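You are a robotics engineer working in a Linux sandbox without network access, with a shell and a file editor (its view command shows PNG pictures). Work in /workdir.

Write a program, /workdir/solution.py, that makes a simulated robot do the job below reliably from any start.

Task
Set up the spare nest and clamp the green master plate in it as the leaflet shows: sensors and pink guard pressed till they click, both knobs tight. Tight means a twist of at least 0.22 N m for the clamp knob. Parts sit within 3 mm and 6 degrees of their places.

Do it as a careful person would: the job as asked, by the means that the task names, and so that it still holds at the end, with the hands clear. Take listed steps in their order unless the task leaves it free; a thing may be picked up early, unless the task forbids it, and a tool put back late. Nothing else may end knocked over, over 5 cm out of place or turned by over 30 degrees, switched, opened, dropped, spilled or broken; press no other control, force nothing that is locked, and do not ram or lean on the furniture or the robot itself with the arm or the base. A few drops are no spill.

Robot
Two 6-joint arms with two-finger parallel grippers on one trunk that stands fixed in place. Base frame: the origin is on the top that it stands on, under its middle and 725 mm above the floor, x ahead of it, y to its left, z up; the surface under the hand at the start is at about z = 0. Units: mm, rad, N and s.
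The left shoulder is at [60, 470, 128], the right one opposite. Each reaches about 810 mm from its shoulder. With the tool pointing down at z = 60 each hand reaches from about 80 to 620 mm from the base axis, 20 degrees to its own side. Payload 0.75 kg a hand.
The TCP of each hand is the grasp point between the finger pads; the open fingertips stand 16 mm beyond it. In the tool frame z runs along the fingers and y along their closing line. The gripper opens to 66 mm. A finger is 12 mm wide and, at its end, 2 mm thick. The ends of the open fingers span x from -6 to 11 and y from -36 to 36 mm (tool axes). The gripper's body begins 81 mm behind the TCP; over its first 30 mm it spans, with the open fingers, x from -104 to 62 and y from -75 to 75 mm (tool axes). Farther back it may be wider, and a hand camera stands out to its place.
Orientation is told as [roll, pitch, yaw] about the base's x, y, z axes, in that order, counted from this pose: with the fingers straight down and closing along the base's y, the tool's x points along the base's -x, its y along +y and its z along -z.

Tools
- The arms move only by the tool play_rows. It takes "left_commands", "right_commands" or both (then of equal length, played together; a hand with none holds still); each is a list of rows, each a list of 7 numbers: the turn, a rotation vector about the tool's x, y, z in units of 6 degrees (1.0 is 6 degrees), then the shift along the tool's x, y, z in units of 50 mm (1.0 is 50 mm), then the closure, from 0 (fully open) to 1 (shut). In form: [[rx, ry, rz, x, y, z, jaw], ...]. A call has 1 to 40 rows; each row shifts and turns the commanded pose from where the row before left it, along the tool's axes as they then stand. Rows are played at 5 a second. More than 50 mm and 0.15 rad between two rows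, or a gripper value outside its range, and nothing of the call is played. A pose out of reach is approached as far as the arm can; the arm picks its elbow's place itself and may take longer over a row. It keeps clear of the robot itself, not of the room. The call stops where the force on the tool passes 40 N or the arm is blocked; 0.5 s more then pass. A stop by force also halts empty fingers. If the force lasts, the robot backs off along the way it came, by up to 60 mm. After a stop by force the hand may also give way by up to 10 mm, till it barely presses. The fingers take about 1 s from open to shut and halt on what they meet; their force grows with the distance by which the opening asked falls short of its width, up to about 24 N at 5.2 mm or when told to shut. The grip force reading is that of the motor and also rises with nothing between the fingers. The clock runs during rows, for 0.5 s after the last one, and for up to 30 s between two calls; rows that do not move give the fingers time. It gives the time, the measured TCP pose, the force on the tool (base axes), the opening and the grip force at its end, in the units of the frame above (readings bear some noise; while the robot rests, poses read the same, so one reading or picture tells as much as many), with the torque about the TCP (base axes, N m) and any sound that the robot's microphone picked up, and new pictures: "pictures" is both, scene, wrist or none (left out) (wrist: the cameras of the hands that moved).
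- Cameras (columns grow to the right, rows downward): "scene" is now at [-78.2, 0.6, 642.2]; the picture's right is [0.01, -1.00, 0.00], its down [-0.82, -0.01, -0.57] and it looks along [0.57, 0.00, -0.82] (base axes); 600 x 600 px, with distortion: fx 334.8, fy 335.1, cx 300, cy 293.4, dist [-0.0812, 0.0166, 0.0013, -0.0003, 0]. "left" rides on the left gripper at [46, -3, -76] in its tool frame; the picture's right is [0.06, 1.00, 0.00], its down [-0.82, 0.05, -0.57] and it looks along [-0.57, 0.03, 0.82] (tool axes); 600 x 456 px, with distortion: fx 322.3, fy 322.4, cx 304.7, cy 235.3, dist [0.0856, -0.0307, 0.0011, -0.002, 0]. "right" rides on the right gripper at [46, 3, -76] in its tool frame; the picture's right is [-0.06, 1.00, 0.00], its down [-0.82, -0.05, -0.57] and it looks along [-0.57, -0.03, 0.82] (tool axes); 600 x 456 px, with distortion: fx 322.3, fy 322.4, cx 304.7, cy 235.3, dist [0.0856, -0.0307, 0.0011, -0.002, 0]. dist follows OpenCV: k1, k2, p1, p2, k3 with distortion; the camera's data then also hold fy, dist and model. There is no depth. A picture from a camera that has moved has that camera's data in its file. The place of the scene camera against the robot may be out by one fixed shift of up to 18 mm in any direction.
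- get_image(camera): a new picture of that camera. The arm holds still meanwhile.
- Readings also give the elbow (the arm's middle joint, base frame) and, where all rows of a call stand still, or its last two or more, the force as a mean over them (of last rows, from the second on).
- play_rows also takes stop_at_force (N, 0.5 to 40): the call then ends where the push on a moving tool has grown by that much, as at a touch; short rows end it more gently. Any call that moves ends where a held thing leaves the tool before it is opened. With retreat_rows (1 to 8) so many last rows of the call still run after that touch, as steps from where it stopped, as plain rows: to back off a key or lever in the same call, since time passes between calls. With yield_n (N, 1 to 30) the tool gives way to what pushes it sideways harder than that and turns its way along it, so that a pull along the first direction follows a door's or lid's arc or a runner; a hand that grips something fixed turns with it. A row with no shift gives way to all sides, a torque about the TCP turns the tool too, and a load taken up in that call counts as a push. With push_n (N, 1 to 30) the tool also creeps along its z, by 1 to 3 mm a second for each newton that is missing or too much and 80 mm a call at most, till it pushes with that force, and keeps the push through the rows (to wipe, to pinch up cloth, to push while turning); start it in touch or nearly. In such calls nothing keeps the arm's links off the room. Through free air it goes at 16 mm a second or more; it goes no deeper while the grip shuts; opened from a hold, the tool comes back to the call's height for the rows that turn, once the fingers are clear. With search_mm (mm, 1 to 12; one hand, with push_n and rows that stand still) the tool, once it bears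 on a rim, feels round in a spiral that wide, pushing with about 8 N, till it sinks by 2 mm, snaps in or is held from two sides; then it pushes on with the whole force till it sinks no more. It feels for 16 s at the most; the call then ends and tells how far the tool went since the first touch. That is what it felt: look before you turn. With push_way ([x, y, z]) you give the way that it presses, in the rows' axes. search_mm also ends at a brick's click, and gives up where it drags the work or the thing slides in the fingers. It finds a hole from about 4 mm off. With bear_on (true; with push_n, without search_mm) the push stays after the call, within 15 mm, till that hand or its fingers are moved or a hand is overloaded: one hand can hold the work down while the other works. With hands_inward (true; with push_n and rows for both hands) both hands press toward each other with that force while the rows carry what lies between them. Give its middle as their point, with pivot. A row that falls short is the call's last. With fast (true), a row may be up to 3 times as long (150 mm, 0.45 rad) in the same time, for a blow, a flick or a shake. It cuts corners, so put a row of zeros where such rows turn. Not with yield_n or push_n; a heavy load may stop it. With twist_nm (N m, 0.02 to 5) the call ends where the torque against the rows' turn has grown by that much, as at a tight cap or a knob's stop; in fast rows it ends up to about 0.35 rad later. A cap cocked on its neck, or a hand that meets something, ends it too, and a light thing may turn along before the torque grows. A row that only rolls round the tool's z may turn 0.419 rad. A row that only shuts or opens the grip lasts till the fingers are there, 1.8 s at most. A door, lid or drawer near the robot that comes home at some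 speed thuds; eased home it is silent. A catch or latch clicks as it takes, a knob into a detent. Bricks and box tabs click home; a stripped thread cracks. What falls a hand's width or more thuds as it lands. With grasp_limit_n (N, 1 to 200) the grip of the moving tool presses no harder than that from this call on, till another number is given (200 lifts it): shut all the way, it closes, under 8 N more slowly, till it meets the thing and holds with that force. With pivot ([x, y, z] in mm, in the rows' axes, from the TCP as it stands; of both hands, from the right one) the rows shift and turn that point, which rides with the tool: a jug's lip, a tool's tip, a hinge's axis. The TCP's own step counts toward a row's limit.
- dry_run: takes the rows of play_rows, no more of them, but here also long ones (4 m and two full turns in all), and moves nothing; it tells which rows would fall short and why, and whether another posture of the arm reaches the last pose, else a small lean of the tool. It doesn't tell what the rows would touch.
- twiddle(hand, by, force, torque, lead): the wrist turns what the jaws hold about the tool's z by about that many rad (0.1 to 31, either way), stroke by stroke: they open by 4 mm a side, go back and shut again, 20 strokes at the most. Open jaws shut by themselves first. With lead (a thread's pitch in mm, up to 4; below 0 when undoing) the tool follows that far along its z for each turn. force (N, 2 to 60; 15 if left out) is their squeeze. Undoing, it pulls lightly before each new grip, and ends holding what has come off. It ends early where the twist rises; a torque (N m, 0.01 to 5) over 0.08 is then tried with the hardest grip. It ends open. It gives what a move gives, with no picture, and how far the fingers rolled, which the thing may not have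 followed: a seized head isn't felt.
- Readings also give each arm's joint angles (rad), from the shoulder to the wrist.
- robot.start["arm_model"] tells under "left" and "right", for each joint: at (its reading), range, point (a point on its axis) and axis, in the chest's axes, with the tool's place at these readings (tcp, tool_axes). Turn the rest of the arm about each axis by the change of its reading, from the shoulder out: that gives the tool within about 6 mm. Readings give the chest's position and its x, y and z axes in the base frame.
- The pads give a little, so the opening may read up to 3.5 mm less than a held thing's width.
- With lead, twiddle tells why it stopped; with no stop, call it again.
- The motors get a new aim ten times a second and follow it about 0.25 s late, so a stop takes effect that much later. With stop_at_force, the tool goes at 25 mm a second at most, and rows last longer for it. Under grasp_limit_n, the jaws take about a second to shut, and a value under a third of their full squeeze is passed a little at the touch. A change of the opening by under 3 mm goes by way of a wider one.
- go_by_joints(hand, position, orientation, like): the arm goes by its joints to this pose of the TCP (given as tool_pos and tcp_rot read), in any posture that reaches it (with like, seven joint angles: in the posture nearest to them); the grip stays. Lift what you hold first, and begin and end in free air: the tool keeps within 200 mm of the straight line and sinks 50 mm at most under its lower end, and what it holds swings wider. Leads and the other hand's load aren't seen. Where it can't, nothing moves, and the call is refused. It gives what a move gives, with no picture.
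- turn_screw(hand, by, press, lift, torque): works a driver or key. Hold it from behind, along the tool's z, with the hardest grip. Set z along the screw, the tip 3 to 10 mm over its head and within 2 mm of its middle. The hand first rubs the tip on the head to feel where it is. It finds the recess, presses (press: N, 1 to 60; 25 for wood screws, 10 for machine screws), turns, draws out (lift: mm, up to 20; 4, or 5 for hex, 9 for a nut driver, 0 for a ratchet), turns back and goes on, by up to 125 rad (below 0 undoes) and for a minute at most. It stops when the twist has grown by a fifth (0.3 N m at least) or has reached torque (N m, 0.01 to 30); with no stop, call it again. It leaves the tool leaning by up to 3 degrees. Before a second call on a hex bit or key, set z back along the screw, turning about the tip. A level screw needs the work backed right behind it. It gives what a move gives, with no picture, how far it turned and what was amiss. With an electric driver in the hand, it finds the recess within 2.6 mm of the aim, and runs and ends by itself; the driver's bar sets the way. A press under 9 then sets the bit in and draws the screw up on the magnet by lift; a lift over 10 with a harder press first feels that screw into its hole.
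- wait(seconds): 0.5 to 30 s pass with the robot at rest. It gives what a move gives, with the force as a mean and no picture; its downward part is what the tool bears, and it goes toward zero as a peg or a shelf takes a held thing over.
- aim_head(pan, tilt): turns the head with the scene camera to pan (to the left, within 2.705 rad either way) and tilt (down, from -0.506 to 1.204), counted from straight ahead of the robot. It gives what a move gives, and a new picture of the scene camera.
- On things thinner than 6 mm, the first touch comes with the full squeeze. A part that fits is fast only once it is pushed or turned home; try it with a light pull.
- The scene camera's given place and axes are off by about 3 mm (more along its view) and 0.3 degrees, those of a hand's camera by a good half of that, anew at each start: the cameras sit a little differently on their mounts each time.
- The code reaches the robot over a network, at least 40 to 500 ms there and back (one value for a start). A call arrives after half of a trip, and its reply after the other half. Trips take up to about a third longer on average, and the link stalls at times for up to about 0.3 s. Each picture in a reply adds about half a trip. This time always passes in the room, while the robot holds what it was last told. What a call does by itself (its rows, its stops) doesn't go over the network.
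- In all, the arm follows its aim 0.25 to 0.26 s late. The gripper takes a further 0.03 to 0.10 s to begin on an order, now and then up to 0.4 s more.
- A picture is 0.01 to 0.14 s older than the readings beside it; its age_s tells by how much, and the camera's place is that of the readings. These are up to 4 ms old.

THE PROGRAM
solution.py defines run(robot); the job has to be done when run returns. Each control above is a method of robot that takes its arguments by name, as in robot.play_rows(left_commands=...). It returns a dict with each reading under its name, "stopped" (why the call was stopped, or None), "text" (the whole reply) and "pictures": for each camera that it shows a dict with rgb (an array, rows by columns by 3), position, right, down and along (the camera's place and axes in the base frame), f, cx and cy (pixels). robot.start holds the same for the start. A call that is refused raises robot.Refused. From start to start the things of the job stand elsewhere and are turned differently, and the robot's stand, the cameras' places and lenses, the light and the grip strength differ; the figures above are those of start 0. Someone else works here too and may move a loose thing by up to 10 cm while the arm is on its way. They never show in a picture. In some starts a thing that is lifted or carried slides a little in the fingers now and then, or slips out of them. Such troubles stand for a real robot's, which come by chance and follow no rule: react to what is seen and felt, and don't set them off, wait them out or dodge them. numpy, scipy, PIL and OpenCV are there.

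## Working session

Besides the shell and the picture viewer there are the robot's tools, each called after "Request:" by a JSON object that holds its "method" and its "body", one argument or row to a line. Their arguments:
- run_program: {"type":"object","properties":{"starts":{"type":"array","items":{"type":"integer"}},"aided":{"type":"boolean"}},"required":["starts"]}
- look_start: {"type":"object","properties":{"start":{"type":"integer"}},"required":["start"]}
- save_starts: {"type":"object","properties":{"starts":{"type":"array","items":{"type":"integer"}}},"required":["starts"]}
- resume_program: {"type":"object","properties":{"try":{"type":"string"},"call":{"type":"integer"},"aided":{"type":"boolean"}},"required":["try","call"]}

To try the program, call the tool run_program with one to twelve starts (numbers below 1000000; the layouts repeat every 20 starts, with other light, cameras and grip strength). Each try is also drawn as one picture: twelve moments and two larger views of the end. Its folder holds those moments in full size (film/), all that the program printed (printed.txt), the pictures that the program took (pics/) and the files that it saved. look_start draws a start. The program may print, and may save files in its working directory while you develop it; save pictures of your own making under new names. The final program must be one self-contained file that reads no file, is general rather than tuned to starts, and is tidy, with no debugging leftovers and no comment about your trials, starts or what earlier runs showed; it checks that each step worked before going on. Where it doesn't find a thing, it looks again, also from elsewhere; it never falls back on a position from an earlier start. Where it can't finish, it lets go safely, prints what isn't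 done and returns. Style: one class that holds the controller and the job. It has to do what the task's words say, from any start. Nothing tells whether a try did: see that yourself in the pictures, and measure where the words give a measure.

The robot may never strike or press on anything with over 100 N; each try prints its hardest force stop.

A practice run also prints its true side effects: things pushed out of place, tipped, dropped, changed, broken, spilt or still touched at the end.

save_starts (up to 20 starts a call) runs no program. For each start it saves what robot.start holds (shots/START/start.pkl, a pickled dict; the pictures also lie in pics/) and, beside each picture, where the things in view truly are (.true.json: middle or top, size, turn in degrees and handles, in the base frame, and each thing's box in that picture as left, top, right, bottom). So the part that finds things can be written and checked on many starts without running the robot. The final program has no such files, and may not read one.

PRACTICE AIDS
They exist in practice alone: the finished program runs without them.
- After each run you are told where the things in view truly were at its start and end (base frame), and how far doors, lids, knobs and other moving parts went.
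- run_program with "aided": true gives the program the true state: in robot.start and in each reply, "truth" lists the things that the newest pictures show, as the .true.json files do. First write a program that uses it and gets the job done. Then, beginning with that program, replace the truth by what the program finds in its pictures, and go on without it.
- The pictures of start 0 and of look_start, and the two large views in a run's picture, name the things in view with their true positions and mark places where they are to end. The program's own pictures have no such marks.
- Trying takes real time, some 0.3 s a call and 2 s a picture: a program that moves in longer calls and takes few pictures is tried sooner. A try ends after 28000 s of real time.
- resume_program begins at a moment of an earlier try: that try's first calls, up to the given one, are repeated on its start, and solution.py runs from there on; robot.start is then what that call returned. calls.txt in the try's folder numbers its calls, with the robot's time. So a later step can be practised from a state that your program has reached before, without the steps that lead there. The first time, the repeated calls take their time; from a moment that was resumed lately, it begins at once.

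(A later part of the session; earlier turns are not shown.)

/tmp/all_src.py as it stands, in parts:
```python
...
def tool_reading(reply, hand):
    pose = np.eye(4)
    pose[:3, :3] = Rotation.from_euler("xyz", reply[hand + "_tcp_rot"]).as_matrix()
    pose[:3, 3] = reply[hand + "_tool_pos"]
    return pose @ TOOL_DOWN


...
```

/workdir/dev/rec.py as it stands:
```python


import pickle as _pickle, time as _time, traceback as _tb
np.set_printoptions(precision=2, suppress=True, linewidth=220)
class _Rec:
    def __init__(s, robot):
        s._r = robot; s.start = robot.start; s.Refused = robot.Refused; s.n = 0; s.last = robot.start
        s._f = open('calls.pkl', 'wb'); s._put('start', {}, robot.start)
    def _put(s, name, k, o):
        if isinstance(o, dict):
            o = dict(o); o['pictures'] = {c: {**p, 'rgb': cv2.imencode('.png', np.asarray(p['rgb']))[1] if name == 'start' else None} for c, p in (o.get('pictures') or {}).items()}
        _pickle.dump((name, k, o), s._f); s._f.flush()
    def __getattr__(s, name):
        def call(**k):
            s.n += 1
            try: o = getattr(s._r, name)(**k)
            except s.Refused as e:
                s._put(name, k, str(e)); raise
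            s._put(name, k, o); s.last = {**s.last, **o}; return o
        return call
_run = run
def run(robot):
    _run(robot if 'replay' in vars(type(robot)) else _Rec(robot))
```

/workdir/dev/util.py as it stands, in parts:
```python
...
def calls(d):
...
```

```bash
cd /workdir && cat src/d_gripper.py src/e_kinds.py; cat dev/util.py tmp/seg.sh tmp/c1.py tmp/p2.py tmp/lk.py tmp/r6.py tmp/r8.py
```

```text
# ---------------------------------------------------------------------------- the gripper

# Cross-sections (z, x from, x to, y from, y to) in tool axes; a finger's y counts from its pad.
FINGER_SECTIONS = [(17, -2.5, 8, 0, 2), (-8, -7, 13, 0, 12), (-32, -11, 18, 0, 22)]
KNUCKLE_SECTIONS = [(-42, -26, 26, 3, 30), (-66, -26, 26, 3, 60)]
BODY_SECTIONS = [[(-42, -26, 26, 22, 55), (-66, -26, 26, 22, 75)], [(-42, -26, 26, -55, -22), (-66, -26, 26, -75, -22)],
                 [(-66, -25, 25, -75, 75), (-95, -25, 25, -75, 75)],
                 [(-68, 25, 62, -15, 15), (-100, 25, 62, -15, 15)], [(-88, -104, -25, -28, 28), (-135, -104, -25, -28, 28)],
                 [(-95, -40, 40, -35, 35), (-240, -40, 40, -35, 35)]]
FINGER_RIM = np.array([(-9.28, 0.2, -25), (-2.16, 0.2, 17.03), (7.98, 0.2, 17.03), (7.98, 1.44, 17.03), (14.5, 14.92, -15)])


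def skin(near, far, spacing):
    """Points on the surface between two cross-sections."""
    def filled(low, high):
        return np.linspace(low, high, int(np.max(np.abs(np.subtract(high, low))) / spacing) + 2)

    points = []
    for layer, (z, x0, x1, y0, y1) in enumerate(filled(near, far)):
        grid = np.stack(np.meshgrid(filled(x0, x1), filled(y0, y1), [z]), -1)[:, :, 0]
        points += [grid.reshape(-1, 3)] if layer == 0 else [grid[0], grid[-1], grid[1:-1, 0], grid[1:-1, -1]]
    return np.concatenate(points)


FINGER_POINTS = np.concatenate([skin(near, far, spacing) for near, far, spacing in zip(FINGER_SECTIONS, FINGER_SECTIONS[1:], (9, 13))])
BODY_POINTS = np.concatenate([skin(near, far, spacing) for (near, far), spacing in zip(BODY_SECTIONS, (25, 25, 30, 20, 25, 50))])


def both_fingers(points, opening):
    outward = points + [0, opening / 2, 0]
    return outward, outward * [1, -1, 1]


def finger_points(opening):
    return np.concatenate(both_fingers(FINGER_POINTS, opening))


def fingertips_shape(opening):
    """The edges of the fingers that the hand's own camera sees against the room."""
    one, other = both_fingers(FINGER_RIM, opening)
    ends = [(0, 1), (1, 2), (3, 4)]
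    sides = [(one[b], one[a]) for a, b in ends] + [(other[a], other[b]) for a, b in ends]
    return shape_of(marks=[line(*side, -UP, -UP, BRIGHTER, spacing=1.5) for side in sides])


def mask_fingers(view, tool, opening):
    blocked = np.zeros(view.free.shape, np.uint8)
    for points in (np.r_[FINGER_POINTS, [(-12, 0, -55), (20, 30, -45)]], skin(*KNUCKLE_SECTIONS, 12)):
        for side in both_fingers(points, opening):
            paint_hull(blocked, project(view, carry(tool, side)), 1)
    view.free[cv2.dilate(blocked, np.ones((5, 5), np.uint8)) > 0] = 0


def reaching(shoulder, point, lean=0.0, roll=0.0):
    """The tool at the point, pointing down and leaning away from the shoulder."""
    bearing = np.arctan2(point[1] - shoulder[1], point[0] - shoulder[0])
    return shift(*point) @ turn(z=bearing) @ turn(y=-lean) @ TOOL_DOWN @ turn(z=roll)


# ---------------------------------------------------------------------------- the room as a relief

RELIEF_CORNER, RELIEF_CELL, RELIEF_CELLS = np.array([-250.0, -850.0]), 2.0, np.array([600, 850])


def relief_of(things):
    """Maps of the things' heights: narrowed by 4 mm, exact, and widened by 2, 10 and 22 mm."""
    heights = np.zeros(RELIEF_CELLS[::-1], np.float32)
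    hulls = [carry(thing.pose, hull_points(solid)) for thing in things for solid in thing.shape.solids]
    for hull in sorted(hulls, key=lambda points: points[:, 2].max()):
        paint_hull(heights, (hull[:, :2] - RELIEF_CORNER) / RELIEF_CELL, hull[:, 2].max())
    close, near, wide = (cv2.dilate(heights, cv2.getStructuringElement(cv2.MORPH_ELLIPSE, (size, size))) for size in (3, 11, 23))
    return SimpleNamespace(core=cv2.erode(heights, np.ones((5, 5))), exact=heights, close=close, near=near, wide=wide)


def sill_gap(front, tools):
    """For each tool pose, how far the gripper stays from the window sill that juts out over the bench."""
    x, z = (tools[:, axis, :3] @ BODY_POINTS.T + tools[:, axis, 3:] for axis in (0, 2))
    return np.maximum(front - x, SILL_HEIGHT - z).min(1)


def headroom(heights, poses, points):
    """For each pose, how far the points that ride with it stay above the map."""
    least = [np.zeros(0)]
    for first in range(0, len(poses), 500):
        placed = poses[first:first + 500, :3].astype(np.float32) @ np.c_[points, np.ones(len(points))].T.astype(np.float32)
        columns, rows = ((placed[:, axis] - float(RELIEF_CORNER[axis])) / RELIEF_CELL for axis in (0, 1))
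        least.append((placed[:, 2] - cv2.remap(heights, columns, rows, cv2.INTER_NEAREST)).min(1))
    return np.concatenate(least)


def meets(heights, poses, points):
    return headroom(heights, poses, points) < -0.6


# ---------------------------------------------------------------------------- kinds of parts

ACROSS, BACKWARDS, ALONG, ENDWISE = np.eye(4), turn(z=np.pi), turn(z=np.pi / 2), turn(x=np.pi / 2)
UPRIGHT, FLAT, ON_END, UPSIDE_DOWN = np.eye(4), turn(x=np.pi / 2), turn(y=np.pi / 2), turn(y=np.pi)
# How far a part may differ from its guessed pose (shifts, turns).
RESTING = np.array([20, 20, 0.5, 0.004, 0.004, 0.3])
RAISED = np.array([20, 20, 6, 0.03, 0.03, 0.3])
LEANING = np.array([20, 20, 1.5, 0.3, 0.3, 0.3])
WEDGED = np.array([20, 20, 6, 0.3, 0.3, 0.3])
# By the number of a part's spins: the rests from which it can come to lean on something, and by how many degrees.
LEANS = {1: [(UPRIGHT, (-50, 50)), (FLAT, (-50, 50))], 2: [(FLAT, (-40, 40)), (ALONG @ FLAT, (-40, 40))],
         24: [(UPRIGHT, (35, 62, 118, 145))]}
POOR_GRIP_COST = 8.0
# The share of a part's creases that a good picture shows, where that is less than usual.
CLARITY = {"sensor": 0.7, "pin": 0.66, "finger": 0.8, "knob": 0.74, "guard": 0.76}


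def all_round(tilts, spins):
    """Each tilt at every heading that looks different."""
    counts = [1 if spins > 2 and abs(tilt[2, 2]) > 0.99 else 12 if spins == 2 else 24 for tilt in tilts]
    return [turn(z=index * np.pi / 12) @ tilt for tilt, count in zip(tilts, counts) for index in range(count)]


def grasps_of(shape, grips, pad, cost):
    """The tool's poses in the part's axes, pitched all round each closing axis."""
    grasps = []
    for height, closing, width, depths in grips:
        for (rank, depth), pitch in product(enumerate(depths), np.radians(np.arange(-180, 180, 10 if cost else 5))):
            tool = shift(z=height) @ closing @ turn(y=pitch) @ TOOL_DOWN @ shift(x=-pad, z=-depth)
            if distance(shape, carry(tool, finger_points(width + 2))).min() > 0:
                grasps.append(SimpleNamespace(tool=tool, width=width, cost=cost + 0.4 * rank + width / 100))
    return grasps


def swivelled(kind, pose, angle):
    """The pose turned about the upright through the part's middle."""
    middle = shift(*carry(pose, kind.middle))
    return middle @ turn(z=angle) @ inverse(middle) @ pose


def kind_of(name, grips, rests, mouth, poor_grips=(), flips=False, spins=24, pad=2.5, seat_lean=1.1):
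    """A kind of part.

    A grip is (height on the part's axis, closing axis, width, depths toward the fingertips), a rest
    is (attitude, cost of setting it down so), and the mouth is how far above its seat it first meets it.
    """
    shape = SHAPES[name]
    middle = shift(z=shape.bounds[1][2] / 2)
    overturns = (np.eye(4), middle @ turn(x=np.pi) @ inverse(middle)) if flips else (np.eye(4),)
    centred = [(attitude @ inverse(middle), cost) for attitude, cost in rests]
    return SimpleNamespace(
        name=name, shape=shape, points=surface_points(shape), middle=middle[:3, 3], colour=shape.colours[-1],
        clarity=CLARITY.get(name, 0.88), has_stem=name in ("sensor", "pin", "post"), spins=spins, is_round=spins > 2,
        symmetries=np.array([turn(z=2 * np.pi * spin / spins) @ overturn for overturn in overturns for spin in range(spins)]),
        attitudes=all_round([UPRIGHT] + [attitude for attitude, _ in rests if attitude is not UPRIGHT], spins),
        leanings=all_round([turn(y=angle) @ rest for rest, angles in LEANS[spins] for angle in np.radians(angles)], spins),
        rests=[(shift(z=-carry(pose, shape.hull)[:, 2].min()) @ pose, cost) for pose, cost in centred],
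        grasps=grasps_of(shape, grips, pad, 0) + grasps_of(shape, poor_grips, pad, POOR_GRIP_COST), mouth=mouth, seat_lean=seat_lean)


def block_kind(name, mouth, depth):
    length, width, height = np.subtract(*SHAPES[name].bounds[::-1])
    sizes = (ACROSS, width), (ALONG, length), (ENDWISE, height)
    grips = [(height / 2, closing, size, (depth, 14)) for closing, size in sizes if size < 58]
    return kind_of(name, grips, [(UPRIGHT, 0), (FLAT, 1), (ON_END, 1.5)], mouth, flips=True, spins=2)


KINDS = {kind.name: kind for kind in (
    kind_of("sensor", [(32, ACROSS, 18, (4.5, 11))], [(UPRIGHT, 2), (ON_END, 1), (UPSIDE_DOWN, 0)], 11, [(22.3, ENDWISE, 44.6, (11,))]),
    block_kind("long block", 12, 9),
    block_kind("medium block", 12, 9),
    block_kind("short block", 12, 9),
    kind_of("pin", [(33, ACROSS, 15, (4.5, 11))], [(UPRIGHT, 3), (turn(y=np.radians(100)), 1)], 11, [(43, ACROSS, 15, (12,))]),
    kind_of("post", [(36, ACROSS, 16, (2, 11.5))], [(ON_END, 1)], 11,
            [(4, ACROSS, 7.4, (13,)), (17, ACROSS, 16, (13,)), (53, ACROSS, 16, (13,))]),
    block_kind("pillar", 70, 6),
    kind_of("plate", [(PLATE_TOP + 6, closing, 8, (13,)) for closing in (ALONG, ALONG @ BACKWARDS)], [(UPRIGHT, 0)], 10,
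            spins=1, seat_lean=0.27),
    kind_of("finger", [(5, closing @ spin, width, (12.5, 14.5)) for closing, width in ((ACROSS, 22), (ENDWISE, 10)) for spin in (ACROSS, BACKWARDS)],
            [(UPRIGHT, 0), (FLAT, 1), (ON_END, 1)], 27,
            [(5, shift(x=along) @ closing @ spin, width, (13.5,)) for along in (-24, 24) for closing, width in ((ACROSS, 22), (ENDWISE, 10))
             for spin in (ACROSS, BACKWARDS)], flips=True, spins=1),
    kind_of("collar", [(4.5, ACROSS, 22, (13, 14.7))], [(UPRIGHT, 0), (ON_END, 3)], 17, [(4.5, ENDWISE, 9, (11,))], flips=True),
    kind_of("knob", [(21.5, ACROSS, 34, (9, 12))], [(UPRIGHT, 0), (ON_END, 1), (UPSIDE_DOWN, 0)], 8, [(15.1, ENDWISE, 30.3, (11,))],
            pad=0, seat_lean=0.02),
    kind_of("guard", [(11, ACROSS, 25.5, (9, 12))], [(UPRIGHT, 0), (ON_END, 1), (UPSIDE_DOWN, 0)], 8, [(10.8, ENDWISE, 21.6, (11,))],
            seat_lean=0.5))}


def leaflet_steps():
    """The leaflet's steps in their order, each a list of kinds of parts with their seats in the nest's axes."""
    clamps = [shift(STUD_X, side * STUD_Y) @ turn(z=side * np.pi / 2) for side in (-1, 1)]
    return [[("sensor", shift(x, y, NEST_FLOOR)) for x, y in SOCKETS],
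            [(name, shift(x, y, NEST_FLOOR - 1) @ ALONG) for name, (x, y, _, _) in POCKETS.items()],
            [("pin", shift(x, y, NEST_FLOOR)) for x, y in PIN_HOLES],
            [("post", shift(x, y, NEST_FLOOR)) for x, y in POST_HOLES],
            [("pillar", clamp @ shift(x=12.5, z=NEST_TOP)) for clamp in clamps],
            [("plate", shift(*PLATE_SEAT))],
            [("finger", clamp @ shift(z=59)) for clamp in clamps],
            [("collar", clamp @ shift(z=69)) for clamp in clamps],
            [("knob", clamp @ shift(z=78)) for clamp in clamps],
            [("guard", shift(*PLATE_SEAT) @ shift(z=PLATE_TOP + 2))]]


import sys,glob,pickle,json,os,time
open('/tmp/all_src.py','w').write(''.join(open(f).read() for f in sorted(glob.glob('/workdir/src/[a-z]_*.py')))); exec(compile(open('/tmp/all_src.py').read(),'/tmp/all_src.py','exec'))
sys.path.insert(0,'/workdir/lib')
np.set_printoptions(precision=2,suppress=True,linewidth=220)
def start(i): return pickle.load(open(f'/workdir/shots/{i}/start.pkl','rb'))
def truth(i):
    T={}
    for cam in ['scene','left','right']:
        for t in json.load(open(f'/workdir/shots/{i}/pics/000_{cam}.true.json'))['things']: T[(t['name'],tuple(t['centre']))]=t
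    return list(T.values())
def tile(ims,cols,f='/workdir/tmp/a.png'):
    h=max(i.shape[0] for i in ims);w=max(i.shape[1] for i in ims)
    ims=[cv2.copyMakeBorder(i,0,h-i.shape[0],0,w-i.shape[1],0) for i in ims]; ims+=[ims[0]*0]*((-len(ims))%cols)
    cv2.imwrite(f,np.vstack([np.hstack(ims[i:i+cols]) for i in range(0,len(ims),cols)]))
def draw(view,items,scale=1,crop=None,pad=25):
    im=np.ascontiguousarray(view.rgb[...,::-1]).astype('u1'); o=np.zeros(2)
    if crop is not None:
        c=project(view,crop[0]); r=crop[1]; o=np.round(c-r)
        im=cv2.warpAffine(im,np.array([[scale,0,-o[0]*scale],[0,scale,-o[1]*scale]],float),(int(2*r*scale),)*2,flags=cv2.INTER_CUBIC)
    elif scale!=1: im=cv2.warpAffine(im,np.array([[scale,0,0],[0,scale,0]],float),(int(im.shape[1]*scale),int(im.shape[0]*scale)),flags=cv2.INTER_LINEAR)
    for k,(shape,pose) in enumerate(items):
        e=outline(view,shape,pose)
        for u in project(view,carry(pose,e[:,0])): cv2.circle(im,tuple(np.round((u-o)*scale*8).astype(int)),6,[(0,255,0),(0,255,255),(255,0,255)][k%3],-1,cv2.LINE_AA,3)
    return np.ascontiguousarray(im[::-1,::-1]) if view.rgb.shape[0]<600 else im
def label(im,t): return cv2.putText(im,str(t),(4,14),0,.45,(0,255,255),1,cv2.LINE_AA)
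def calls(d):
    f=open(d+'/calls.pkl','rb'); L=[]
    while True:
        try: L.append(pickle.load(f))
        except Exception: break
    files={c:[x for x in sorted(glob.glob(f'{d}/pics/*_{c}.png'),key=lambda x:int(x.split('/')[-1].split('_')[0])) if '/000_' not in x] for c in ('left','right','scene')}
    for n,a,o in L[1:]:
        if isinstance(o,dict):
            for c,p in o['pictures'].items(): p['file']=files[c].pop(0) if files[c] else None
    return L
def pic(L,n):
    while not L[n][2]["pictures"]: n-=1
    (c,p),=L[n][2]['pictures'].items(); im=cv2.imread(p['file'])
    return label(np.ascontiguousarray(im if c=='scene' else im[::-1,::-1]),n)
class Done(BaseException): pass
class Replay:
    replay=1
    class Refused(Exception): pass
    def __init__(s,d,upto=10**9,strict=True):
        s.d=d; s.L=calls(d); s.n=0; s.start=s.L[0][2]; s.upto=upto; s.last=s.start; s.strict=strict
        for p in s.start['pictures'].values(): p['rgb']=cv2.imdecode(p['rgb'],1)
    def __getattr__(s,name):
        def call(**k):
            s.n+=1
            if s.n>=len(s.L) or s.n>s.upto: raise Done()
            n,a,o=s.L[s.n]
            if n!=name: print('diverged at',s.n,n,name); raise Done()
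            if isinstance(o,str): raise s.Refused(o)
            for c,p in o['pictures'].items(): p['rgb']=cv2.imread(p['file'])[...,::-1]
            s.last={**s.last,**o}
            return o
        return call
class Fake:
    """ideal arms, start pictures only: for catching errors before a run"""
    replay=1
    class Refused(Exception): pass
    def __init__(s,i):
        s.start=start(i); s.n=0; s.T={h:tool_reading(s.start,h) for h in HANDS}; s.o=dict(s.start); s.last=s.start; s.rows=0
        s.start['truth']=truth(i); s.Q={}
    def get_image(s,camera): s.n+=1; return {'pictures':{camera:s.start['pictures'][camera]},'truth':s.start['truth']}
    def twiddle(s,**k): return s.play_rows()
    def play_rows(s,**k):
        s.n+=1
        for h in HANDS:
            for r in k.get(h+'_commands',[]):
                s.rows+=1; s.T[h]=s.T[h]@shift(*np.array(r[3:6])*50)@turn(*np.array(r[:3])*np.radians(6)); s.o[h+'_grip_width']=66*(1-r[6])
            sh=np.array([60,470 if h=='left' else -470,128.]); c=joints_for(sh,s.T[h]); b,f=dead_band(c); s.Q[h]=q=np.clip(s.Q.get(h,c),c-f,c-b); T=arm_frames(sh,q)[2]
            s.o[h+'_tool_pos']=T[:3,3].tolist(); s.o[h+'_tcp_rot']=Rotation.from_matrix((T@TOOL_DOWN)[:3,:3]).as_euler('xyz').tolist()
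        return dict(s.o)
def states(d):
    f=open(f'/workdir/runs/{d}/states.pkl','rb')
    while True:
        try: yield pickle.load(f)
        except Exception: return
def job(d,n=0):
    for k,S in states(d):
        if k>=n: break
    j=NestJob.__new__(NestJob); vars(j).update(S); j.n=k
    for t in j.parts: t.shape=SHAPES[t.kind]
    for t in j.furniture: t.shape={'nest':NEST,'leaflet':LEAFLET,'pole':POLE,'wall':WALL,'base':ARM_BASE,'rack':RACK,'rails':RAILS}[t.kind]
    return j
def jobs(d):
    for k,S in states(d):
        j=NestJob.__new__(NestJob); vars(j).update(S); j.n=k
        yield j
#!/bin/sh
# seg.sh run from to
awk -v a=$2 -v b=$3 '$1>=a && $1<=b' /workdir/runs/$1/notes.txt | cut -c1-${4:-150}
exec(open('/workdir/dev/util.py').read())
run,a,b=sys.argv[1],int(sys.argv[2]),int(sys.argv[3]); h=sys.argv[4] if len(sys.argv)>4 else 'right'
L=calls('/workdir/runs/'+run)
for n in range(a,b+1):
    name,k,o=L[n]
    if name!='play_rows': print(n,name); continue
    print(n,'rows',len(k.get(h+'_commands',[])),'t %.1f'%o['time_s'],np.array(o[h+'_tool_pos']),np.array(o[h+'_tcp_rot']),'F',np.array(o[h+'_contact_force']).round(),'w',o[h+'_grip_width'],'q',np.array(o[h+'_joint angles']),(o['stopped'] or '')[:50],o.get('heard') or '', [l[:150] for l in o['text'].split('\n') if 'short' in l or 'reach' in l])
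exec(open('/workdir/dev/util.py').read())
ims=[]
for a in sys.argv[1:]:
    run,ns=a.split(':'); d='/workdir/runs/'+run; L=calls(d)
    for n in ns.split(','):
        full=n.endswith('p'); n=int(n.strip('p'))
        while not L[n][2]['pictures']: n-=1
        F=sorted(glob.glob(f'{d}/dbg_{n:04d}_*.jpg'))
        im=cv2.imread(F[0]) if F and not full else pic(L,n)[:,72:528]
        ims.append(cv2.putText(cv2.resize(im,(300,300)),run[-3:]+' %d'%n,(4,290),0,.5,(0,255,255)))
tile(ims,4)
exec(open('/workdir/dev/util.py').read())
def looks(d,keep=lambda n:True):
    L=calls(d); f=open(d+'/looks.pkl','rb')
    while True:
        try: n,hand,pose,tool,op,nest,parts,held=pickle.load(f)
        except EOFError: break
        if not keep(n): continue
        p=dict(L[n][2]['pictures'][hand]); p['rgb']=cv2.imread(p['file'])[...,::-1]
        v=view_of(p,pose); mask_fingers(v,tool,op)
        yield SimpleNamespace(n=n,hand=hand,view=v,tool=tool,opening=op,nest=nest,parts=parts,held=held)
exec(open('/workdir/tmp/lk.py').read())
def by_edges(scene, kind, pose, ranges):
    middle = carry(pose, kind.middle)
    others = [thing for thing in scene.things if distance(thing.shape, carry(inverse(thing.pose), middle)) < 80 and thing.kind!='leaflet']
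    fit = best_fit([scene.view], kind.shape, pose, [20,20,6,.3,.3,.3], middle, others, ranges, count=6)
    return fit
run='022_start155'
obs=[int(l.split()[0]) for l in open(f'/workdir/runs/{run}/notes.txt') if ' obs ' in l]
kind=KINDS['post']; k=0
for l in looks('/workdir/runs/'+run,lambda n:n in obs and 295<n<560):
    j=job(run,l.n)
    scene = scene_of(l.view, j.arms[l.hand].tint, j.bench, j.supports()); account_for(scene,j.things())
    out=[]; t=time.time()
    for y, side in product(span(150, 50), (-1, 1)):
        pose = j.nest.pose @ shift(148, y, 23) @ turn(x=side * np.pi / 2) @ shift(*-kind.middle)
        if agreement(scene,kind,pose)[0]<0.8 or np.linalg.norm(pose[:3,3]-l.view.pose[:3,3])>330: continue
        f=by_edges(scene,kind,pose,(span(10,2),span(26,2),0,0,0,span(0.4,0.1)))
        out.append((round(f.share,2),f.count,carry(inverse(j.nest.pose)@f.pose,kind.middle).round().tolist(),f.pose[:3,2].round(2).tolist()))
    out.sort(key=lambda o:-o[0])
    if out: print(l.n,len(out),'%.1f'%(time.time()-t),out[:2])
run='022_start143'; kind=KINDS['short block']
obs=[int(l.split()[0]) for l in open(f'/workdir/runs/{run}/notes.txt') if ' obs ' in l or 'sits short' in l]
for l in looks('/workdir/runs/'+run,lambda n:n in obs and 154<n<250):
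    j=job(run,l.n); j.parts=[p for p in j.parts if p.kind!='short block']
    scene = scene_of(l.view, j.arms[l.hand].tint, j.bench, j.supports()); account_for(scene,j.things())
    pose=[s for s in j.steps[1] if s.kind=='short block'][0].pose
    if agreement(scene,kind,pose)[0]<0.6 or np.linalg.norm(pose[:3,3]-l.view.pose[:3,3])>330: continue
    out=[]; t=time.time()
    for a in span(0.5,0.25):
        p=shift(z=12*abs(a))@pose@turn(y=a)
        f=by_edges(scene,kind,p,(span(2,2),span(8,2),span(4,2),span(0.12,0.06),0,0))
        out.append((round(f.share,2),f.count,(carry(inverse(pose)@f.pose,kind.middle)-kind.middle).round().tolist(),f.pose[:3,2].round(2).tolist()))
    out.sort(key=lambda o:-o[0]*o[1]); print(l.n,'%.1f'%(time.time()-t),out[:2])
import glob,re,collections,numpy as np
np.set_printoptions(precision=2,suppress=True,linewidth=200)
K=collections.defaultdict(list)
for f in sorted(glob.glob('/workdir/runs/02[0-3]*/notes.txt')):
    P=[];lean=0;first=True
    for l in open(f):
        if ' PLAN ' in l: P=[]; lean=int(re.search(r'lean \S+ (\S+)',l)[1]); first=True
        if ' above ' in l: P=[]
        m=re.search(r'(pushed|stirred) \[(.*?)\]',l)
        if m: P.append(float(m[2].split()[2]))
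        m=re.search(r'^(\d+) +sits (.*) share (\S+) n (\d+) step \[(.*?)\]',l)
        if m and P and first:
            first=False; s=np.array(m[5].split(),float); k=m[2].split()[-1]
            K[k].append((P[-1],float(m[3]),int(m[4]),s[2],np.hypot(*s[:2])))
            if P[-1]>2 and k not in('sensor','guard') and '165' not in f or k=='block' and (P[0]>5 or P[-1]>2): print(f[-22:-10],m[1],m[2],'lean',lean,P,m[3],m[4],s)
for k,v in K.items():
    v=np.array(v); print(k,len(v),*[n+str(np.percentile(v[:,i],[0,5,50,95,100])) for i,n in enumerate(['push','share','n','z'])])
```

```bash
cd /workdir && export OMP_NUM_THREADS=1; sh tmp/seg.sh 023_start169 196 235 170; python tmp/c1.py 023_start169 203 222 | cut -c1-230
```

```text
196      pushed [ 0.31  0.75 -0.51] [ 0.16 -0.31 -0.13]
199     nest nest share 1.00 n 42 step [ 0.16 -0.01 -0.08] [-0.04 -0.    0.08]
199     sits pin share 0.68 n 108 step [-0.12  0.67 -0.64] [0.18 0.61 0.  ]
199 PLAN pin right cost 3.3 lean 30 30 w 15 [ 669. -186.    0.] [292. -61.   5.] seat True t 385 cpu 27
202     measure pin share 0.81 n 91 step [-1.41  0.59 -0.2 ] [-0.02 -0.02  0.35]
202     obs [ 668. -189.  174.] seeds 0
209     pre [ 1.24  0.79 -1.47] [ 0.43 -1.03  0.28]
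210 SETBACK the fingers closed to 0 mm on the pin [ 663.15 -188.64   37.8 ] 
212 PLAN pin right cost 3.5 lean 35 35 w 15 [ 667. -185.   -0.] [292. -61.   5.] seat True t 414 cpu 27
212     risk 117 near 6 exact 6 sill 4 [ 665. -189.   80.] [ 667. -186.   88.]
214     measure pin share 0.24 n 32 step [2.97 6.03 0.04] [ 0.    0.   -0.03]
214     obs [ 607. -242.  127.] seeds 1 NEW pin[ 678. -133.   16.] q0.91 t100 GONE pin[ 667. -185.   -0.] q0.94 t0
214 SETBACK the pin no longer lies as it did [ 667.42 -184.76   92.29] 
215     risk 925 near 69 exact 83 sill -12 [ 664. -188.  117.] [ 644. -188.  112.]
216 SETBACK the right arm was stopped: stopped in row 3 (right hand): the force on the tool passed its limit at 40 N (the readings are from after the stop); the commanded
217 SETBACK the right arm was stopped: stopped in row 5 (right hand): the force on the tool passed its limit at 40 N (the readings are from after the stop); the commanded
219 SETBACK the right arm was stopped: stopped in row 6 (right hand): the force on the tool passed its limit at 40 N (the readings are from after the stop); the commanded
221 SETBACK the right arm was stopped: stopped in row 5 (right hand): the force on the tool passed its limit at 40 N (the readings are from after the stop); the commanded
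223 SETBACK the right arm was stopped: stopped in row 5 (right hand): the force on the tool passed its limit at 40 N (the readings are from after the stop); the commanded
225 SETBACK the right arm was stopped: stopped in row 5 (right hand): the force on the tool passed its limit at 40 N (the readings are from after the stop); the commanded
227     risk 562 near 69 exact 83 sill -15 [ 640. -195.  187.] [ 644. -188.  112.]
229     obs [ 623. -250.  186.] seeds 1
229 SETBACK there is no way to move the pin [ 645.82 -189.04  124.48] 
230     risk 295 near 69 exact 83 sill -0 [ 645. -190.  160.] [ 644. -188.  112.]
232     obs [ 626. -251.  150.] seeds 0
232 SETBACK there is no way to move the pin [ 644.37 -190.83   86.33] 
235     obs [ 631. -251.  155.] seeds 0
235 SETBACK there is no way to move the pin [ 643.67 -190.53   90.52] 
203 rows 6 t 400.1 [ 655.8 -168.1   41.5] [ 0.03  0.51 -2.28] F [3. 1. 4.] w 26.7 q [0.41 0.95 0.   0.75 0.22 0.97 2.62]   []
204 rows 3 t 401.3 [ 654.1 -172.5   37.7] [ 0.03  0.49 -2.29] F [-12.  -5.   1.] w 26.7 q [0.41 0.95 0.   0.76 0.21 0.98 2.63]   []
205 rows 3 t 402.4 [ 656.5 -170.3   39.3] [ 0.03  0.51 -2.29] F [-17.  -7.   1.] w 26.7 q [0.41 0.95 0.   0.75 0.22 0.97 2.62]   []
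206 rows 5 t 404.0 [ 655.1 -171.1   20. ] [ 0.02  0.48 -2.29] F [-13.  -4.   2.] w 26.7 q [0.41 0.99 0.   0.74 0.22 0.97 2.63]   []
207 rows 6 t 405.8 [ 655.  -174.5   22.9] [ 0.03  0.48 -2.29] F [ 7.  3. -6.] w 26.7 q [0.41 0.97 0.   0.76 0.21 0.97 2.63]   []
208 rows 5 t 407.3 [ 656.4 -169.4   29. ] [ 0.03  0.5  -2.29] F [14.  6. -6.] w 26.7 q [0.41 0.97 0.   0.75 0.22 0.96 2.62]   []
209 rows 3 t 408.5 [ 655.  -172.    33.5] [ 0.03  0.49 -2.29] F [-1.  0. -7.] w 26.7 q [0.41 0.96 0.   0.75 0.21 0.98 2.64]   []
210 rows 2 t 409.9 [ 655.2 -171.6   34.2] [ 0.03  0.49 -2.28] F [ 8.  4. -4.] w 0.0 q [0.41 0.96 0.   0.75 0.21 0.98 2.62]   []
211 rows 4 t 411.4 [ 655.6 -172.2   36. ] [ 0.04  0.49 -2.29] F [-2. -0. -6.] w 11.9 q [0.41 0.95 0.   0.75 0.21 0.98 2.63]   []
212 rows 11 t 414.2 [ 657.1 -172.3   76.8] [ 0.05  0.51 -2.28] F [14.  7. -4.] w 11.9 q [0.41 0.92 0.   0.68 0.19 1.06 2.65]   []
213 rows 33 t 421.7 [ 659.6 -167.4   88.5] [-0.04 -0.6   0.86] F [-22.  -9.  -2.] w 65.8 q [ 0.4   0.86  0.    0.79  0.27  0.94 -0.55]   []
214 get_image
215 rows 11 t 424.9 [ 655.9 -170.7  113.7] [-0.02 -0.56  0.84] F [ -9.  -4. -16.] w 65.8 q [ 0.41  0.86  0.    0.69  0.23  1.07 -0.49]   []
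216 rows 14 t 427.1 [ 651.1 -170.6  123.2] [-0.03 -0.57  0.84] F [-13.  -4.   1.] w 65.8 q [ 0.41  0.83  0.    0.73  0.23  1.06 -0.49] stopped in row 3 (right hand): the force on the to  []
217 rows 11 t 428.6 [ 652.7 -171.9  131. ] [-0.04 -0.56  0.86] F [9. 3. 5.] w 65.8 q [ 0.41  0.85  0.    0.66  0.22  1.12 -0.49] stopped in row 5 (right hand): the force on the to  []
218 rows 4 t 430.0 [ 652.8 -171.7  131. ] [-0.04 -0.56  0.86] F [10.  4.  5.] w 65.8 q [ 0.41  0.85  0.    0.66  0.22  1.12 -0.49]   []
219 rows 11 t 431.7 [ 649.3 -171.6  129.4] [-0.02 -0.54  0.85] F [19.  8.  4.] w 65.8 q [ 0.41  0.86  0.    0.64  0.22  1.15 -0.47] stopped in row 6 (right hand): the force on the to  []
220 rows 4 t 433.1 [ 649.3 -171.6  129.1] [-0.02 -0.54  0.85] F [14.  6.  4.] w 65.8 q [ 0.41  0.86  0.    0.64  0.22  1.15 -0.47]   []
221 rows 11 t 434.5 [ 647.8 -172.5  137.7] [-0.03 -0.52  0.86] F [-0.  0.  2.] w 65.8 q [ 0.41  0.87  0.    0.58  0.2   1.21 -0.46] stopped in row 5 (right hand): the force on the to  []
222 rows 4 t 435.8 [ 647.8 -172.4  137.8] [-0.03 -0.52  0.86] F [1. 2. 2.] w 65.8 q [ 0.41  0.87  0.    0.58  0.2   1.21 -0.46]   []
```

```bash
cd /workdir && export OMP_NUM_THREADS=1; grep -n "def hidden_parts" -A28 src/f_finding.py; grep -n "def best_fit" -A16 src/c_vision.py; grep -n "def fit_shape" -A36 src/c_vision.py; python tmp/p2.py 023_start169:205,205p,212p,214p
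```

```text
248:def hidden_parts(scene, kind, seat):
249-    """Seeks a grey part by its edges alone where its colour hides it: rolled against the leaflet, or leaning in its pocket."""
250-    if kind.is_round:
251-        guesses = [scene.supports[0].pose @ shift(148, along, 23) @ turn(x=side * np.pi / 2) @ shift(*-kind.middle)
252-                   for along, side in product(span(150, 50), (-1, 1))]
253-        ranges = span(10, 2), span(26, 2), 0, 0, 0, span(0.4, 0.1)
254-    else:
255-        guesses = [shift(z=12 * abs(tilt)) @ seat @ turn(y=tilt) for tilt in span(0.5, 0.25)]
256-        ranges = span(2, 2), span(8, 2), span(4, 2), span(0.12, 0.06), 0, 0
257-    others = [thing for thing in scene.things if thing.kind != "leaflet"]
258-    fits = [best_fit([scene.view], kind.shape, pose, WEDGED, carry(pose, kind.middle), others, ranges, count=6)
259-            for pose in guesses if agreement(scene, kind, pose)[0] > 0.8 and np.linalg.norm(pose[:3, 3] - scene.view.pose[:3, 3]) < 330]
260-    fits.sort(key=lambda fit: -fit.count * fit.share)
261-    return [thing_of(kind.name, kind.shape, fit.pose, WEDGED) for fit in fits[:1] if fit.share > 0.97 * kind.clarity and fit.count > 50]
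262-
263-
264-def find_large(scene, shape, headings, spread):
265-    """Finds the rack or the plate: the widest unexplained patch of its colour."""
266-    view, middle, colour = scene.view, shift(*np.mean(shape.bounds, 0)), shape.colours[0]
267-    patch = ~widened(~widened(scene.news[colour], 3), 3)
268-    seed = scene.grid.reshape(-1, 2)[cv2.distanceTransform(patch.astype(np.uint8), cv2.DIST_L2, 3).argmax()]
269-    point = at_height(view, [seed], middle[2, 3] + 2 * spread[0])[0]
270-    gains, kind = {colour: np.where(patch, 1, -1).astype(np.float32)}, SimpleNamespace(name=colour, shape=shape)
271-    matches = [(*silhouette_match(view, gains, kind, shift(*point) @ turn(z=yaw) @ inverse(middle)), yaw)
272-               for yaw in np.arange(headings) * np.pi / 24]
273-    fits = []
274-    for _, slide, yaw in sorted(matches, key=lambda match: -match[0])[:6]:
275-        pivot = at_height(view, [seed + slide], point[2])[0]
276-        fits.append(best_fit([view], shape, shift(*pivot) @ turn(z=yaw) @ inverse(middle), [20, 20, *spread, 0.2],
156:def best_fit(views, shape, expected, spread, pivot, others, ranges, reaches=(4, 3, 2, 1.5), count=3):
157-    """Fits from the expected pose and from the best of a grid of steps; a far fit must be clearly better."""
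158-    edges = outline(views[0], shape, expected, others)
159-    if len(edges) < 10:
160-        return SimpleNamespace(pose=expected, share=0.0, count=0, step=np.zeros(6))
161-    starts = best_poses(views[0], edges, poses_around(expected, pivot, *ranges), 1.5, count)
162-    fits = [fit_shape(views, shape, expected, spread, pivot, others, start, reaches) for start in (expected, *starts)]
163-    return max(fits, key=lambda fit: fit.count * fit.share * (1.15 if fit is fits[0] else 1))
164-
165-
166-def poses_around(pose, pivot, *ranges):
167-    """The pose nudged about the pivot by every combination of the six ranges of steps."""
168-    steps = np.stack(np.meshgrid(*ranges), -1).reshape(-1, 6)
169-    moves = np.tile(np.eye(4), (len(steps), 1, 1))
170-    moves[:, :3, :3] = Rotation.from_rotvec(steps[:, 3:]).as_matrix()
171-    moves[:, :3, 3] = pivot + steps[:, :3]
172-    return moves @ shift(*-pivot) @ pose
120:def fit_shape(views, shape, expected, spread, pivot, others=(), start=None, reaches=(5, 3, 2, 1.5)):
121-    """Moves the shape onto the edges in the views, held to the expected pose by the given spread.
122-
123-    Gives the pose, the share and number of creases that lie on an edge, and the step about the
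124-    pivot (a point in outer axes).
125-    """
126-    spread = np.asarray(spread, float)
127-    origin = shift(*pivot)
128-    local = inverse(origin) @ expected
129-    step = np.zeros(6) if start is None else difference(start @ inverse(local), origin)
130-    pose = nudged(origin, step) @ local
131-    probes = np.diag([0.1] * 3 + [0.001] * 3)
132-    for reach in reaches:
133-        matches = []
134-        for view in views:
135-            edges = outline(view, shape, pose, others)
136-            matches.append((view, edges[:, 0], *match_edges(view, edges, pose, reach)))
137-        found = np.concatenate([match[4] for match in matches])
138-
139-        def misses(trial):
140-            trial_pose = nudged(origin, trial) @ local
141-            return np.concatenate([((project(view, carry(trial_pose, points)) - pixels) * normals).sum(1)
142-                                   for view, points, pixels, normals, _ in matches])
143-
144-        miss = misses(step)
145-        slopes = np.array([(misses(step + probe) - miss) / probe.max() for probe in probes]).T
146-        for width in reach * np.array([0.7, 0.5, 0.35, 0.3]):
147-            weighted = slopes.T * found / (1 + (miss / width) ** 2) ** 2
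148-            information = weighted @ slopes + np.diag(spread ** -2)
149-            change = -np.linalg.solve(information, weighted @ miss + step / spread ** 2)
150-            step, miss = step + change, miss + slopes @ change
151-        pose = nudged(origin, step) @ local
152-    on_edge = int((found & (np.abs(miss) < 0.8)).sum())
153-    return SimpleNamespace(pose=pose, share=on_edge / max(len(found), 1), count=on_edge, step=step)
154-
155-
156-def best_fit(views, shape, expected, spread, pivot, others, ranges, reaches=(4, 3, 2, 1.5), count=3):
```

View /workdir/tmp/a.png

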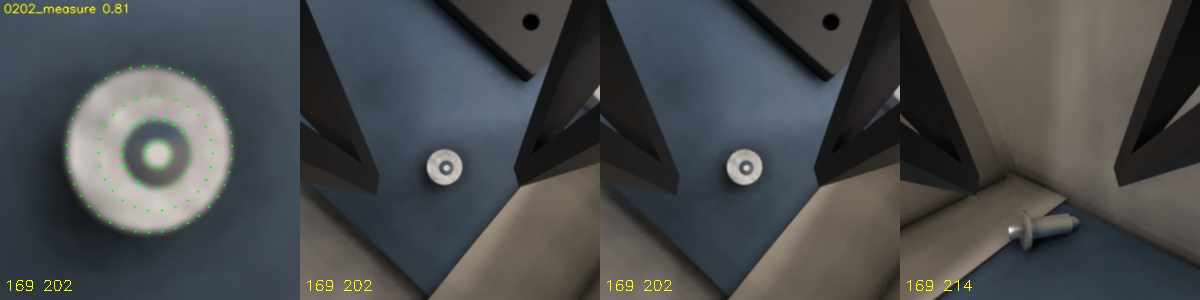

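```bash
cd /workdir && export OMP_NUM_THREADS=1; sed -n 60,142p src/a_math.py; grep -n "SILL\|^LEAFLET\|^WALL" src/b_shapes.py; grep -h " pre " runs/02[0-3]*/notes.txt | wc -l; grep -B6 "closed to" runs/02[03]*/notes.txt | grep -E "PLAN|closed|pre" | cut -c1-170
```

```text
def unit(vector):
    return vector / (np.linalg.norm(vector, axis=-1, keepdims=True) + 1e-12)


def heading(pose):
    return np.arctan2(pose[1, 0], pose[0, 0])


# ---------------------------------------------------------------------------- arms

HANDS = ("right", "left")
OTHER = {"right": "left", "left": "right"}
TOOL_DOWN = np.diag([-1.0, 1.0, -1.0, 1.0])
UPPER_ARM, FOREARM, HAND_LENGTH = np.array([59.5, 0.0, 300.0]), 300.0, 199.7
JOINT_LOW = np.array([-2.9, -1.6, 0.45, -2.9, 0.2, -2.9])
JOINT_HIGH = np.array([2.9, 1.15, 2.95, 2.9, 2.12, 2.9])
JOINT_STOPS = JOINT_LOW - [0.06, 0.12, 0.17, 0.06, 0.12, 0.06], JOINT_HIGH + 0.06
SMALLEST_MOVE = np.array([0.3, 3.0, 1.5, 0.5, 0.5, 0.5]) / 1000
FULL_OPENING = 66.0


def arm_frames(shoulder, q):
    """The frames of the upper arm, the forearm and the tool."""
    upper = shift(*shoulder) @ turn(z=q[0]) @ turn(y=q[1])
    fore = upper @ shift(*UPPER_ARM) @ turn(y=q[2])
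    tool = fore @ shift(z=FOREARM) @ turn(z=q[3]) @ turn(y=q[4]) @ turn(z=q[5]) @ shift(z=HAND_LENGTH)
    return upper, fore, tool


def joints_for(shoulder, tool):
    """The joint angles (elbow up) for one or many tool poses; stretched where out of reach."""
    x, y, z = np.moveaxis(tool[..., :3, 3] - HAND_LENGTH * tool[..., :3, 2] - shoulder, -1, 0)
    upper, crook = np.linalg.norm(UPPER_ARM), np.arctan2(UPPER_ARM[0], UPPER_ARM[2])
    bend = np.arccos(np.clip((x * x + y * y + z * z - upper ** 2 - FOREARM ** 2) / (2 * upper * FOREARM), -1, 1))
    waist = np.arctan2(y, x)
    pitch = np.arctan2(np.hypot(x, y), z) + bend - np.arctan2(FOREARM * np.sin(bend), upper + FOREARM * np.cos(bend))
    across = np.stack([-np.sin(waist), np.cos(waist), 0 * waist], -1)
    along = np.stack([np.cos(waist) * np.sin(pitch), np.sin(waist) * np.sin(pitch), np.cos(pitch)], -1)
    rest = np.stack([np.cross(across, along), across, along], -2) @ tool[..., :3, :3]
    return np.stack([waist, pitch - bend - crook, bend + crook, np.arctan2(rest[..., 1, 2], rest[..., 0, 2]),
                     np.arccos(np.clip(rest[..., 2, 2], -1, 1)), np.arctan2(rest[..., 2, 1], -rest[..., 2, 0])], -1)


def weight_torques(q):
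    """Roughly what the arm's own weight asks of each joint, in N m."""
    hand = 0.8 * (np.sin(q[1] + q[2]) * np.cos(q[4]) + np.cos(q[1] + q[2]) * np.sin(q[4]) * np.cos(q[3]))
    elbow = 4.0 * np.sin(q[1] + q[2]) + hand
    return np.array([0, 7.1 * np.sin(q[1] + 0.196) + elbow, elbow, 0, hand, 0])


def dead_band(q):
    """By how much the command must lead each joint to move it backwards and forwards."""
    load = weight_torques(q)
    backwards = np.array([-2, -12 - 4.2 * load[1], -15, -3.5, -4 - 6 * load[4], -2.5])
    forwards = np.array([2, 3 - 0.75 * load[1], 3, 3.5, 4 - 6 * load[4], 2.5])
    return backwards / 1000, forwards / 1000


def at_ease(q):
    """The command under which the arm stays at these joint angles and presses on nothing."""
    return q + np.mean(dead_band(q), 0)


# An arm's errors: joint zeros, bending under load, the shoulder's place, the camera's seat.
ERROR_SPREAD = np.r_[[0.03, 0.02, 0.02, 0.05, 0.05, 0.05], [0.001, 0.002, 0.005],
                     [12, 12, 8], [0.1, 0.1, 0.1], [0.003, 0.003, 0.003]]


def joint_errors(errors, q):
    return errors[:6] + np.array([0, errors[6], errors[7], 0, errors[8], 0]) * (weight_torques(q) - [0, 7, 4, 0, 0, 0])


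def true_tool(shoulder, errors, q):
    return arm_frames(shoulder + errors[9:12], q + joint_errors(errors, q))[2]


def tool_reading(reply, hand):
    pose = np.eye(4)
    pose[:3, :3] = Rotation.from_euler("xyz", reply[hand + "_tcp_rot"]).as_matrix()
    pose[:3, 3] = reply[hand + "_tool_pos"]
    return pose @ TOOL_DOWN


184:WALL = box(200, 1700, 900, "grey", x=100)
186:LEAFLET = joined(box(190, 424, 3, "grey", x=245), box(30, 424, 270, "grey", x=335),
188:LEAFLET_SIDES = shape_of(marks=[line((153, -210, 6), (304, -210, 263), tone=DARKER), line((304, 210, 263), (153, 210, 6), tone=DARKER)])
189:SILL_DEPTH, SILL_HEIGHT = 58.0, 272.0
1270
runs/020_start119/notes.txt-596 PLAN guard right cost 1.5 lean 20 20 w 25.5 [ 110. -262.    0.] [401.  62.  61.] seat True t 1494 cpu 59
runs/020_start119/notes.txt-601     pre [0.81 1.07 0.26] [-0.28 -0.19  0.51]
runs/020_start119/notes.txt:602 SETBACK the fingers closed to 30 mm on the guard [ 106.6  -264.28   20.15]
runs/023_start165/notes.txt-717 PLAN collar left cost 1.8 lean 5 5 w 22 [418. 188.  69.] [417. 184.  69.] seat True t 1466 cpu 102
runs/023_start165/notes.txt-727     pre [-0.06 -1.81  7.52] [-0.72 -0.49  0.18]
runs/023_start165/notes.txt:728 SETBACK the fingers closed to 29 mm on the collar [418.   194.28  77.78] 
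runs/023_start165/notes.txt-782 PLAN collar right cost 0.5 lean 0 0 w 22 [418. -81.  78.] [416. -80.  78.] seat True t 1586 cpu 109
runs/023_start165/notes.txt-790     pre [ 0.66  0.55 -1.16] [ 0.06 -0.1  -0.25]
runs/023_start165/notes.txt:791 SETBACK the fingers closed to 28 mm on the collar [415.92 -84.39  88.3 ] 
runs/023_start168/notes.txt-524 PLAN knob left cost 0.5 lean 0 0 w 34 [140. -80.   0.] [408. 173.  78.] seat True t 1051 cpu 69
runs/023_start168/notes.txt-530     pre [0.39 0.89 0.63] [ 0.29 -0.07  0.04]
runs/023_start168/notes.txt:531 SETBACK the fingers closed to 0 mm on the knob [139.65 -79.74  30.55] 
runs/023_start169/notes.txt-199 PLAN pin right cost 3.3 lean 30 30 w 15 [ 669. -186.    0.] [292. -61.   5.] seat True t 385 cpu 27
runs/023_start169/notes.txt-209     pre [ 1.24  0.79 -1.47] [ 0.43 -1.03  0.28]
runs/023_start169/notes.txt:210 SETBACK the fingers closed to 0 mm on the pin [ 663.15 -188.64   37.8 ] 
```

```bash
cd /workdir && export OMP_NUM_THREADS=1; cat > tmp/s1.py <<'E'
exec(open('/workdir/dev/util.py').read())
np.set_printoptions(precision=3,suppress=True,linewidth=220)
run=sys.argv[1]; a,b=int(sys.argv[2]),int(sys.argv[3]); h='right'
L=calls('/workdir/runs/'+run)
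for n in range(a,b+1):
    name,k,o=L[n]
    if name!='play_rows': continue
    R=np.array(k[h+'_commands']); T=tool_reading(o,h)
    print(n,'q',np.array(o[h+'_joint angles']),'pos',o[h+'_tool_pos'],'cmd shift',T[:3,:3]@R[:,3:6].sum(0)*50,'turn',R[:,:3].sum(0)*6)
    if n==206: print(o['text'][:900]); print(R)
E
python tmp/s1.py 023_start169 200 210; grep -n "def \|^class" dev/aid.py dev/rec.py | head -40
```

```text
200 q [0.623 0.586 0.    1.    0.11  1.136 1.672] pos [533.0, -105.5, 159.0] cmd shift [-130.488  -21.463   17.414] turn [  1.028  -8.978 275.39 ]
201 q [0.41  0.915 0.    0.684 0.202 1.07  2.653] pos [655.8, -172.3, 80.8] cmd shift [  81.138  -75.527 -120.817] turn [-3.774  0.126 69.086]
203 q [0.414 0.949 0.    0.752 0.223 0.97  2.621] pos [655.8, -168.1, 41.5] cmd shift [ -3.122   3.048 -41.128] turn [ 0.379  0.07  -0.391]
204 q [0.412 0.949 0.    0.757 0.211 0.983 2.635] pos [654.1, -172.5, 37.7] cmd shift [-0.609 -4.592 -1.508] turn [-0.167 -0.933  0.392]
205 q [0.412 0.953 0.    0.75  0.22  0.972 2.625] pos [656.5, -170.3, 39.3] cmd shift [2.288 2.175 1.751] turn [-0.108  1.022 -0.278]
206 q [0.412 0.986 0.    0.744 0.22  0.972 2.627] pos [655.1, -171.1, 20.0] cmd shift [ -2.927  -1.422 -22.374] turn [ 0.623 -1.693  0.324]
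time_s: 404.0
left_tool_pos: [295.1, 483.2, 320.6]
left_tcp_rot: [-0.03, -0.124, 0.012]
left_contact_force: [1.0, 0.3, 0.2]
left_torque: [0.05, 0.03, -0.04]
left_grip_width: 25.3
left_grasp_force: 0.0
left_joint angles: [-0.089, -0.438, 0.0, 1.691, 0.038, 1.768, -0.07]
left_elbow: [-13.8, 460.5, 427.3]
right_tool_pos: [655.1, -171.1, 20.0]
right_tcp_rot: [0.019, 0.484, -2.295]
right_contact_force: [-12.8, -4.5, 2.1]
right_torque: [-0.1, -0.05, -0.02]
right_grip_width: 26.7
right_grasp_force: 0.0
right_joint angles: [0.412, 0.986, 0.0, 0.744, 0.22, 0.972, 2.627]
right_elbow: [318.6, -356.8, 244.3]
right joints allow a turn about the tool's z of: [0.349, -5.585]
chest position: [0.1, -0.1, 128.0]
chest axes: [[1.0, 0.0, 0.0], [0.0, 1.0, 0.0], [0.0, 0.0, 1.0]]
head pan, tilt: [-0.009, 1.004]
[[ 0.003 -0.146 -0.021 -0.051 -0.047  0.031  0.591]
 [ 0.101 -0.116  0.3   -0.159 -0.034  0.281  0.591]
 [-0.009 -0.01  -0.23  -0.034  0.05   0.024  0.591]
 [ 0.009 -0.009  0.272 -0.017 -0.001  0.032  0.591]
 [-0.    -0.    -0.267  0.     0.     0.     0.591]]
207 q [0.41  0.972 0.    0.759 0.209 0.969 2.627] pos [655.0, -174.5, 22.9] cmd shift [ 3.662  0.848 33.949] turn [-1.14   2.112 -0.741]
208 q [0.414 0.97  0.    0.749 0.222 0.963 2.623] pos [656.4, -169.4, 29.0] cmd shift [1.882 4.911 9.843] turn [-0.172  1.596 -0.241]
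209 q [0.412 0.962 0.    0.749 0.209 0.981 2.637] pos [655.0, -172.0, 33.5] cmd shift [-0.617 -4.23   2.215] turn [-0.138 -0.722  0.289]
210 q [0.412 0.96  0.    0.747 0.213 0.981 2.625] pos [655.2, -171.6, 34.2] cmd shift [0. 0. 0.] turn [0. 0. 0.]
dev/aid.py:3:def dbg_draw(view, shape, pose, name, text=''):
dev/aid.py:12:class Exp(NestJob):
dev/aid.py:14:    def log(self, *a):
dev/aid.py:16:    def look(self, hand):
dev/aid.py:20:    def advance(self):
dev/aid.py:22:    def take_readings(self, reply):
dev/aid.py:24:    def snap(self):
dev/aid.py:26:    def listen(self, reply):
dev/aid.py:29:    def note(self, what, *a):
dev/aid.py:54:            def tag(p): return '%s%s q%.2f t%.0f' % (p.kind, p.pose[:3, 3].round(), p.quality, np.degrees(np.arccos(np.clip(p.pose[2, 2], -1, 1))))
dev/aid.py:57:def run(robot):
dev/rec.py:5:class _Rec:
dev/rec.py:6:    def __init__(s, robot):
dev/rec.py:9:    def _put(s, name, k, o):
dev/rec.py:13:    def __getattr__(s, name):
dev/rec.py:14:        def call(**k):
dev/rec.py:22:def run(robot):
```

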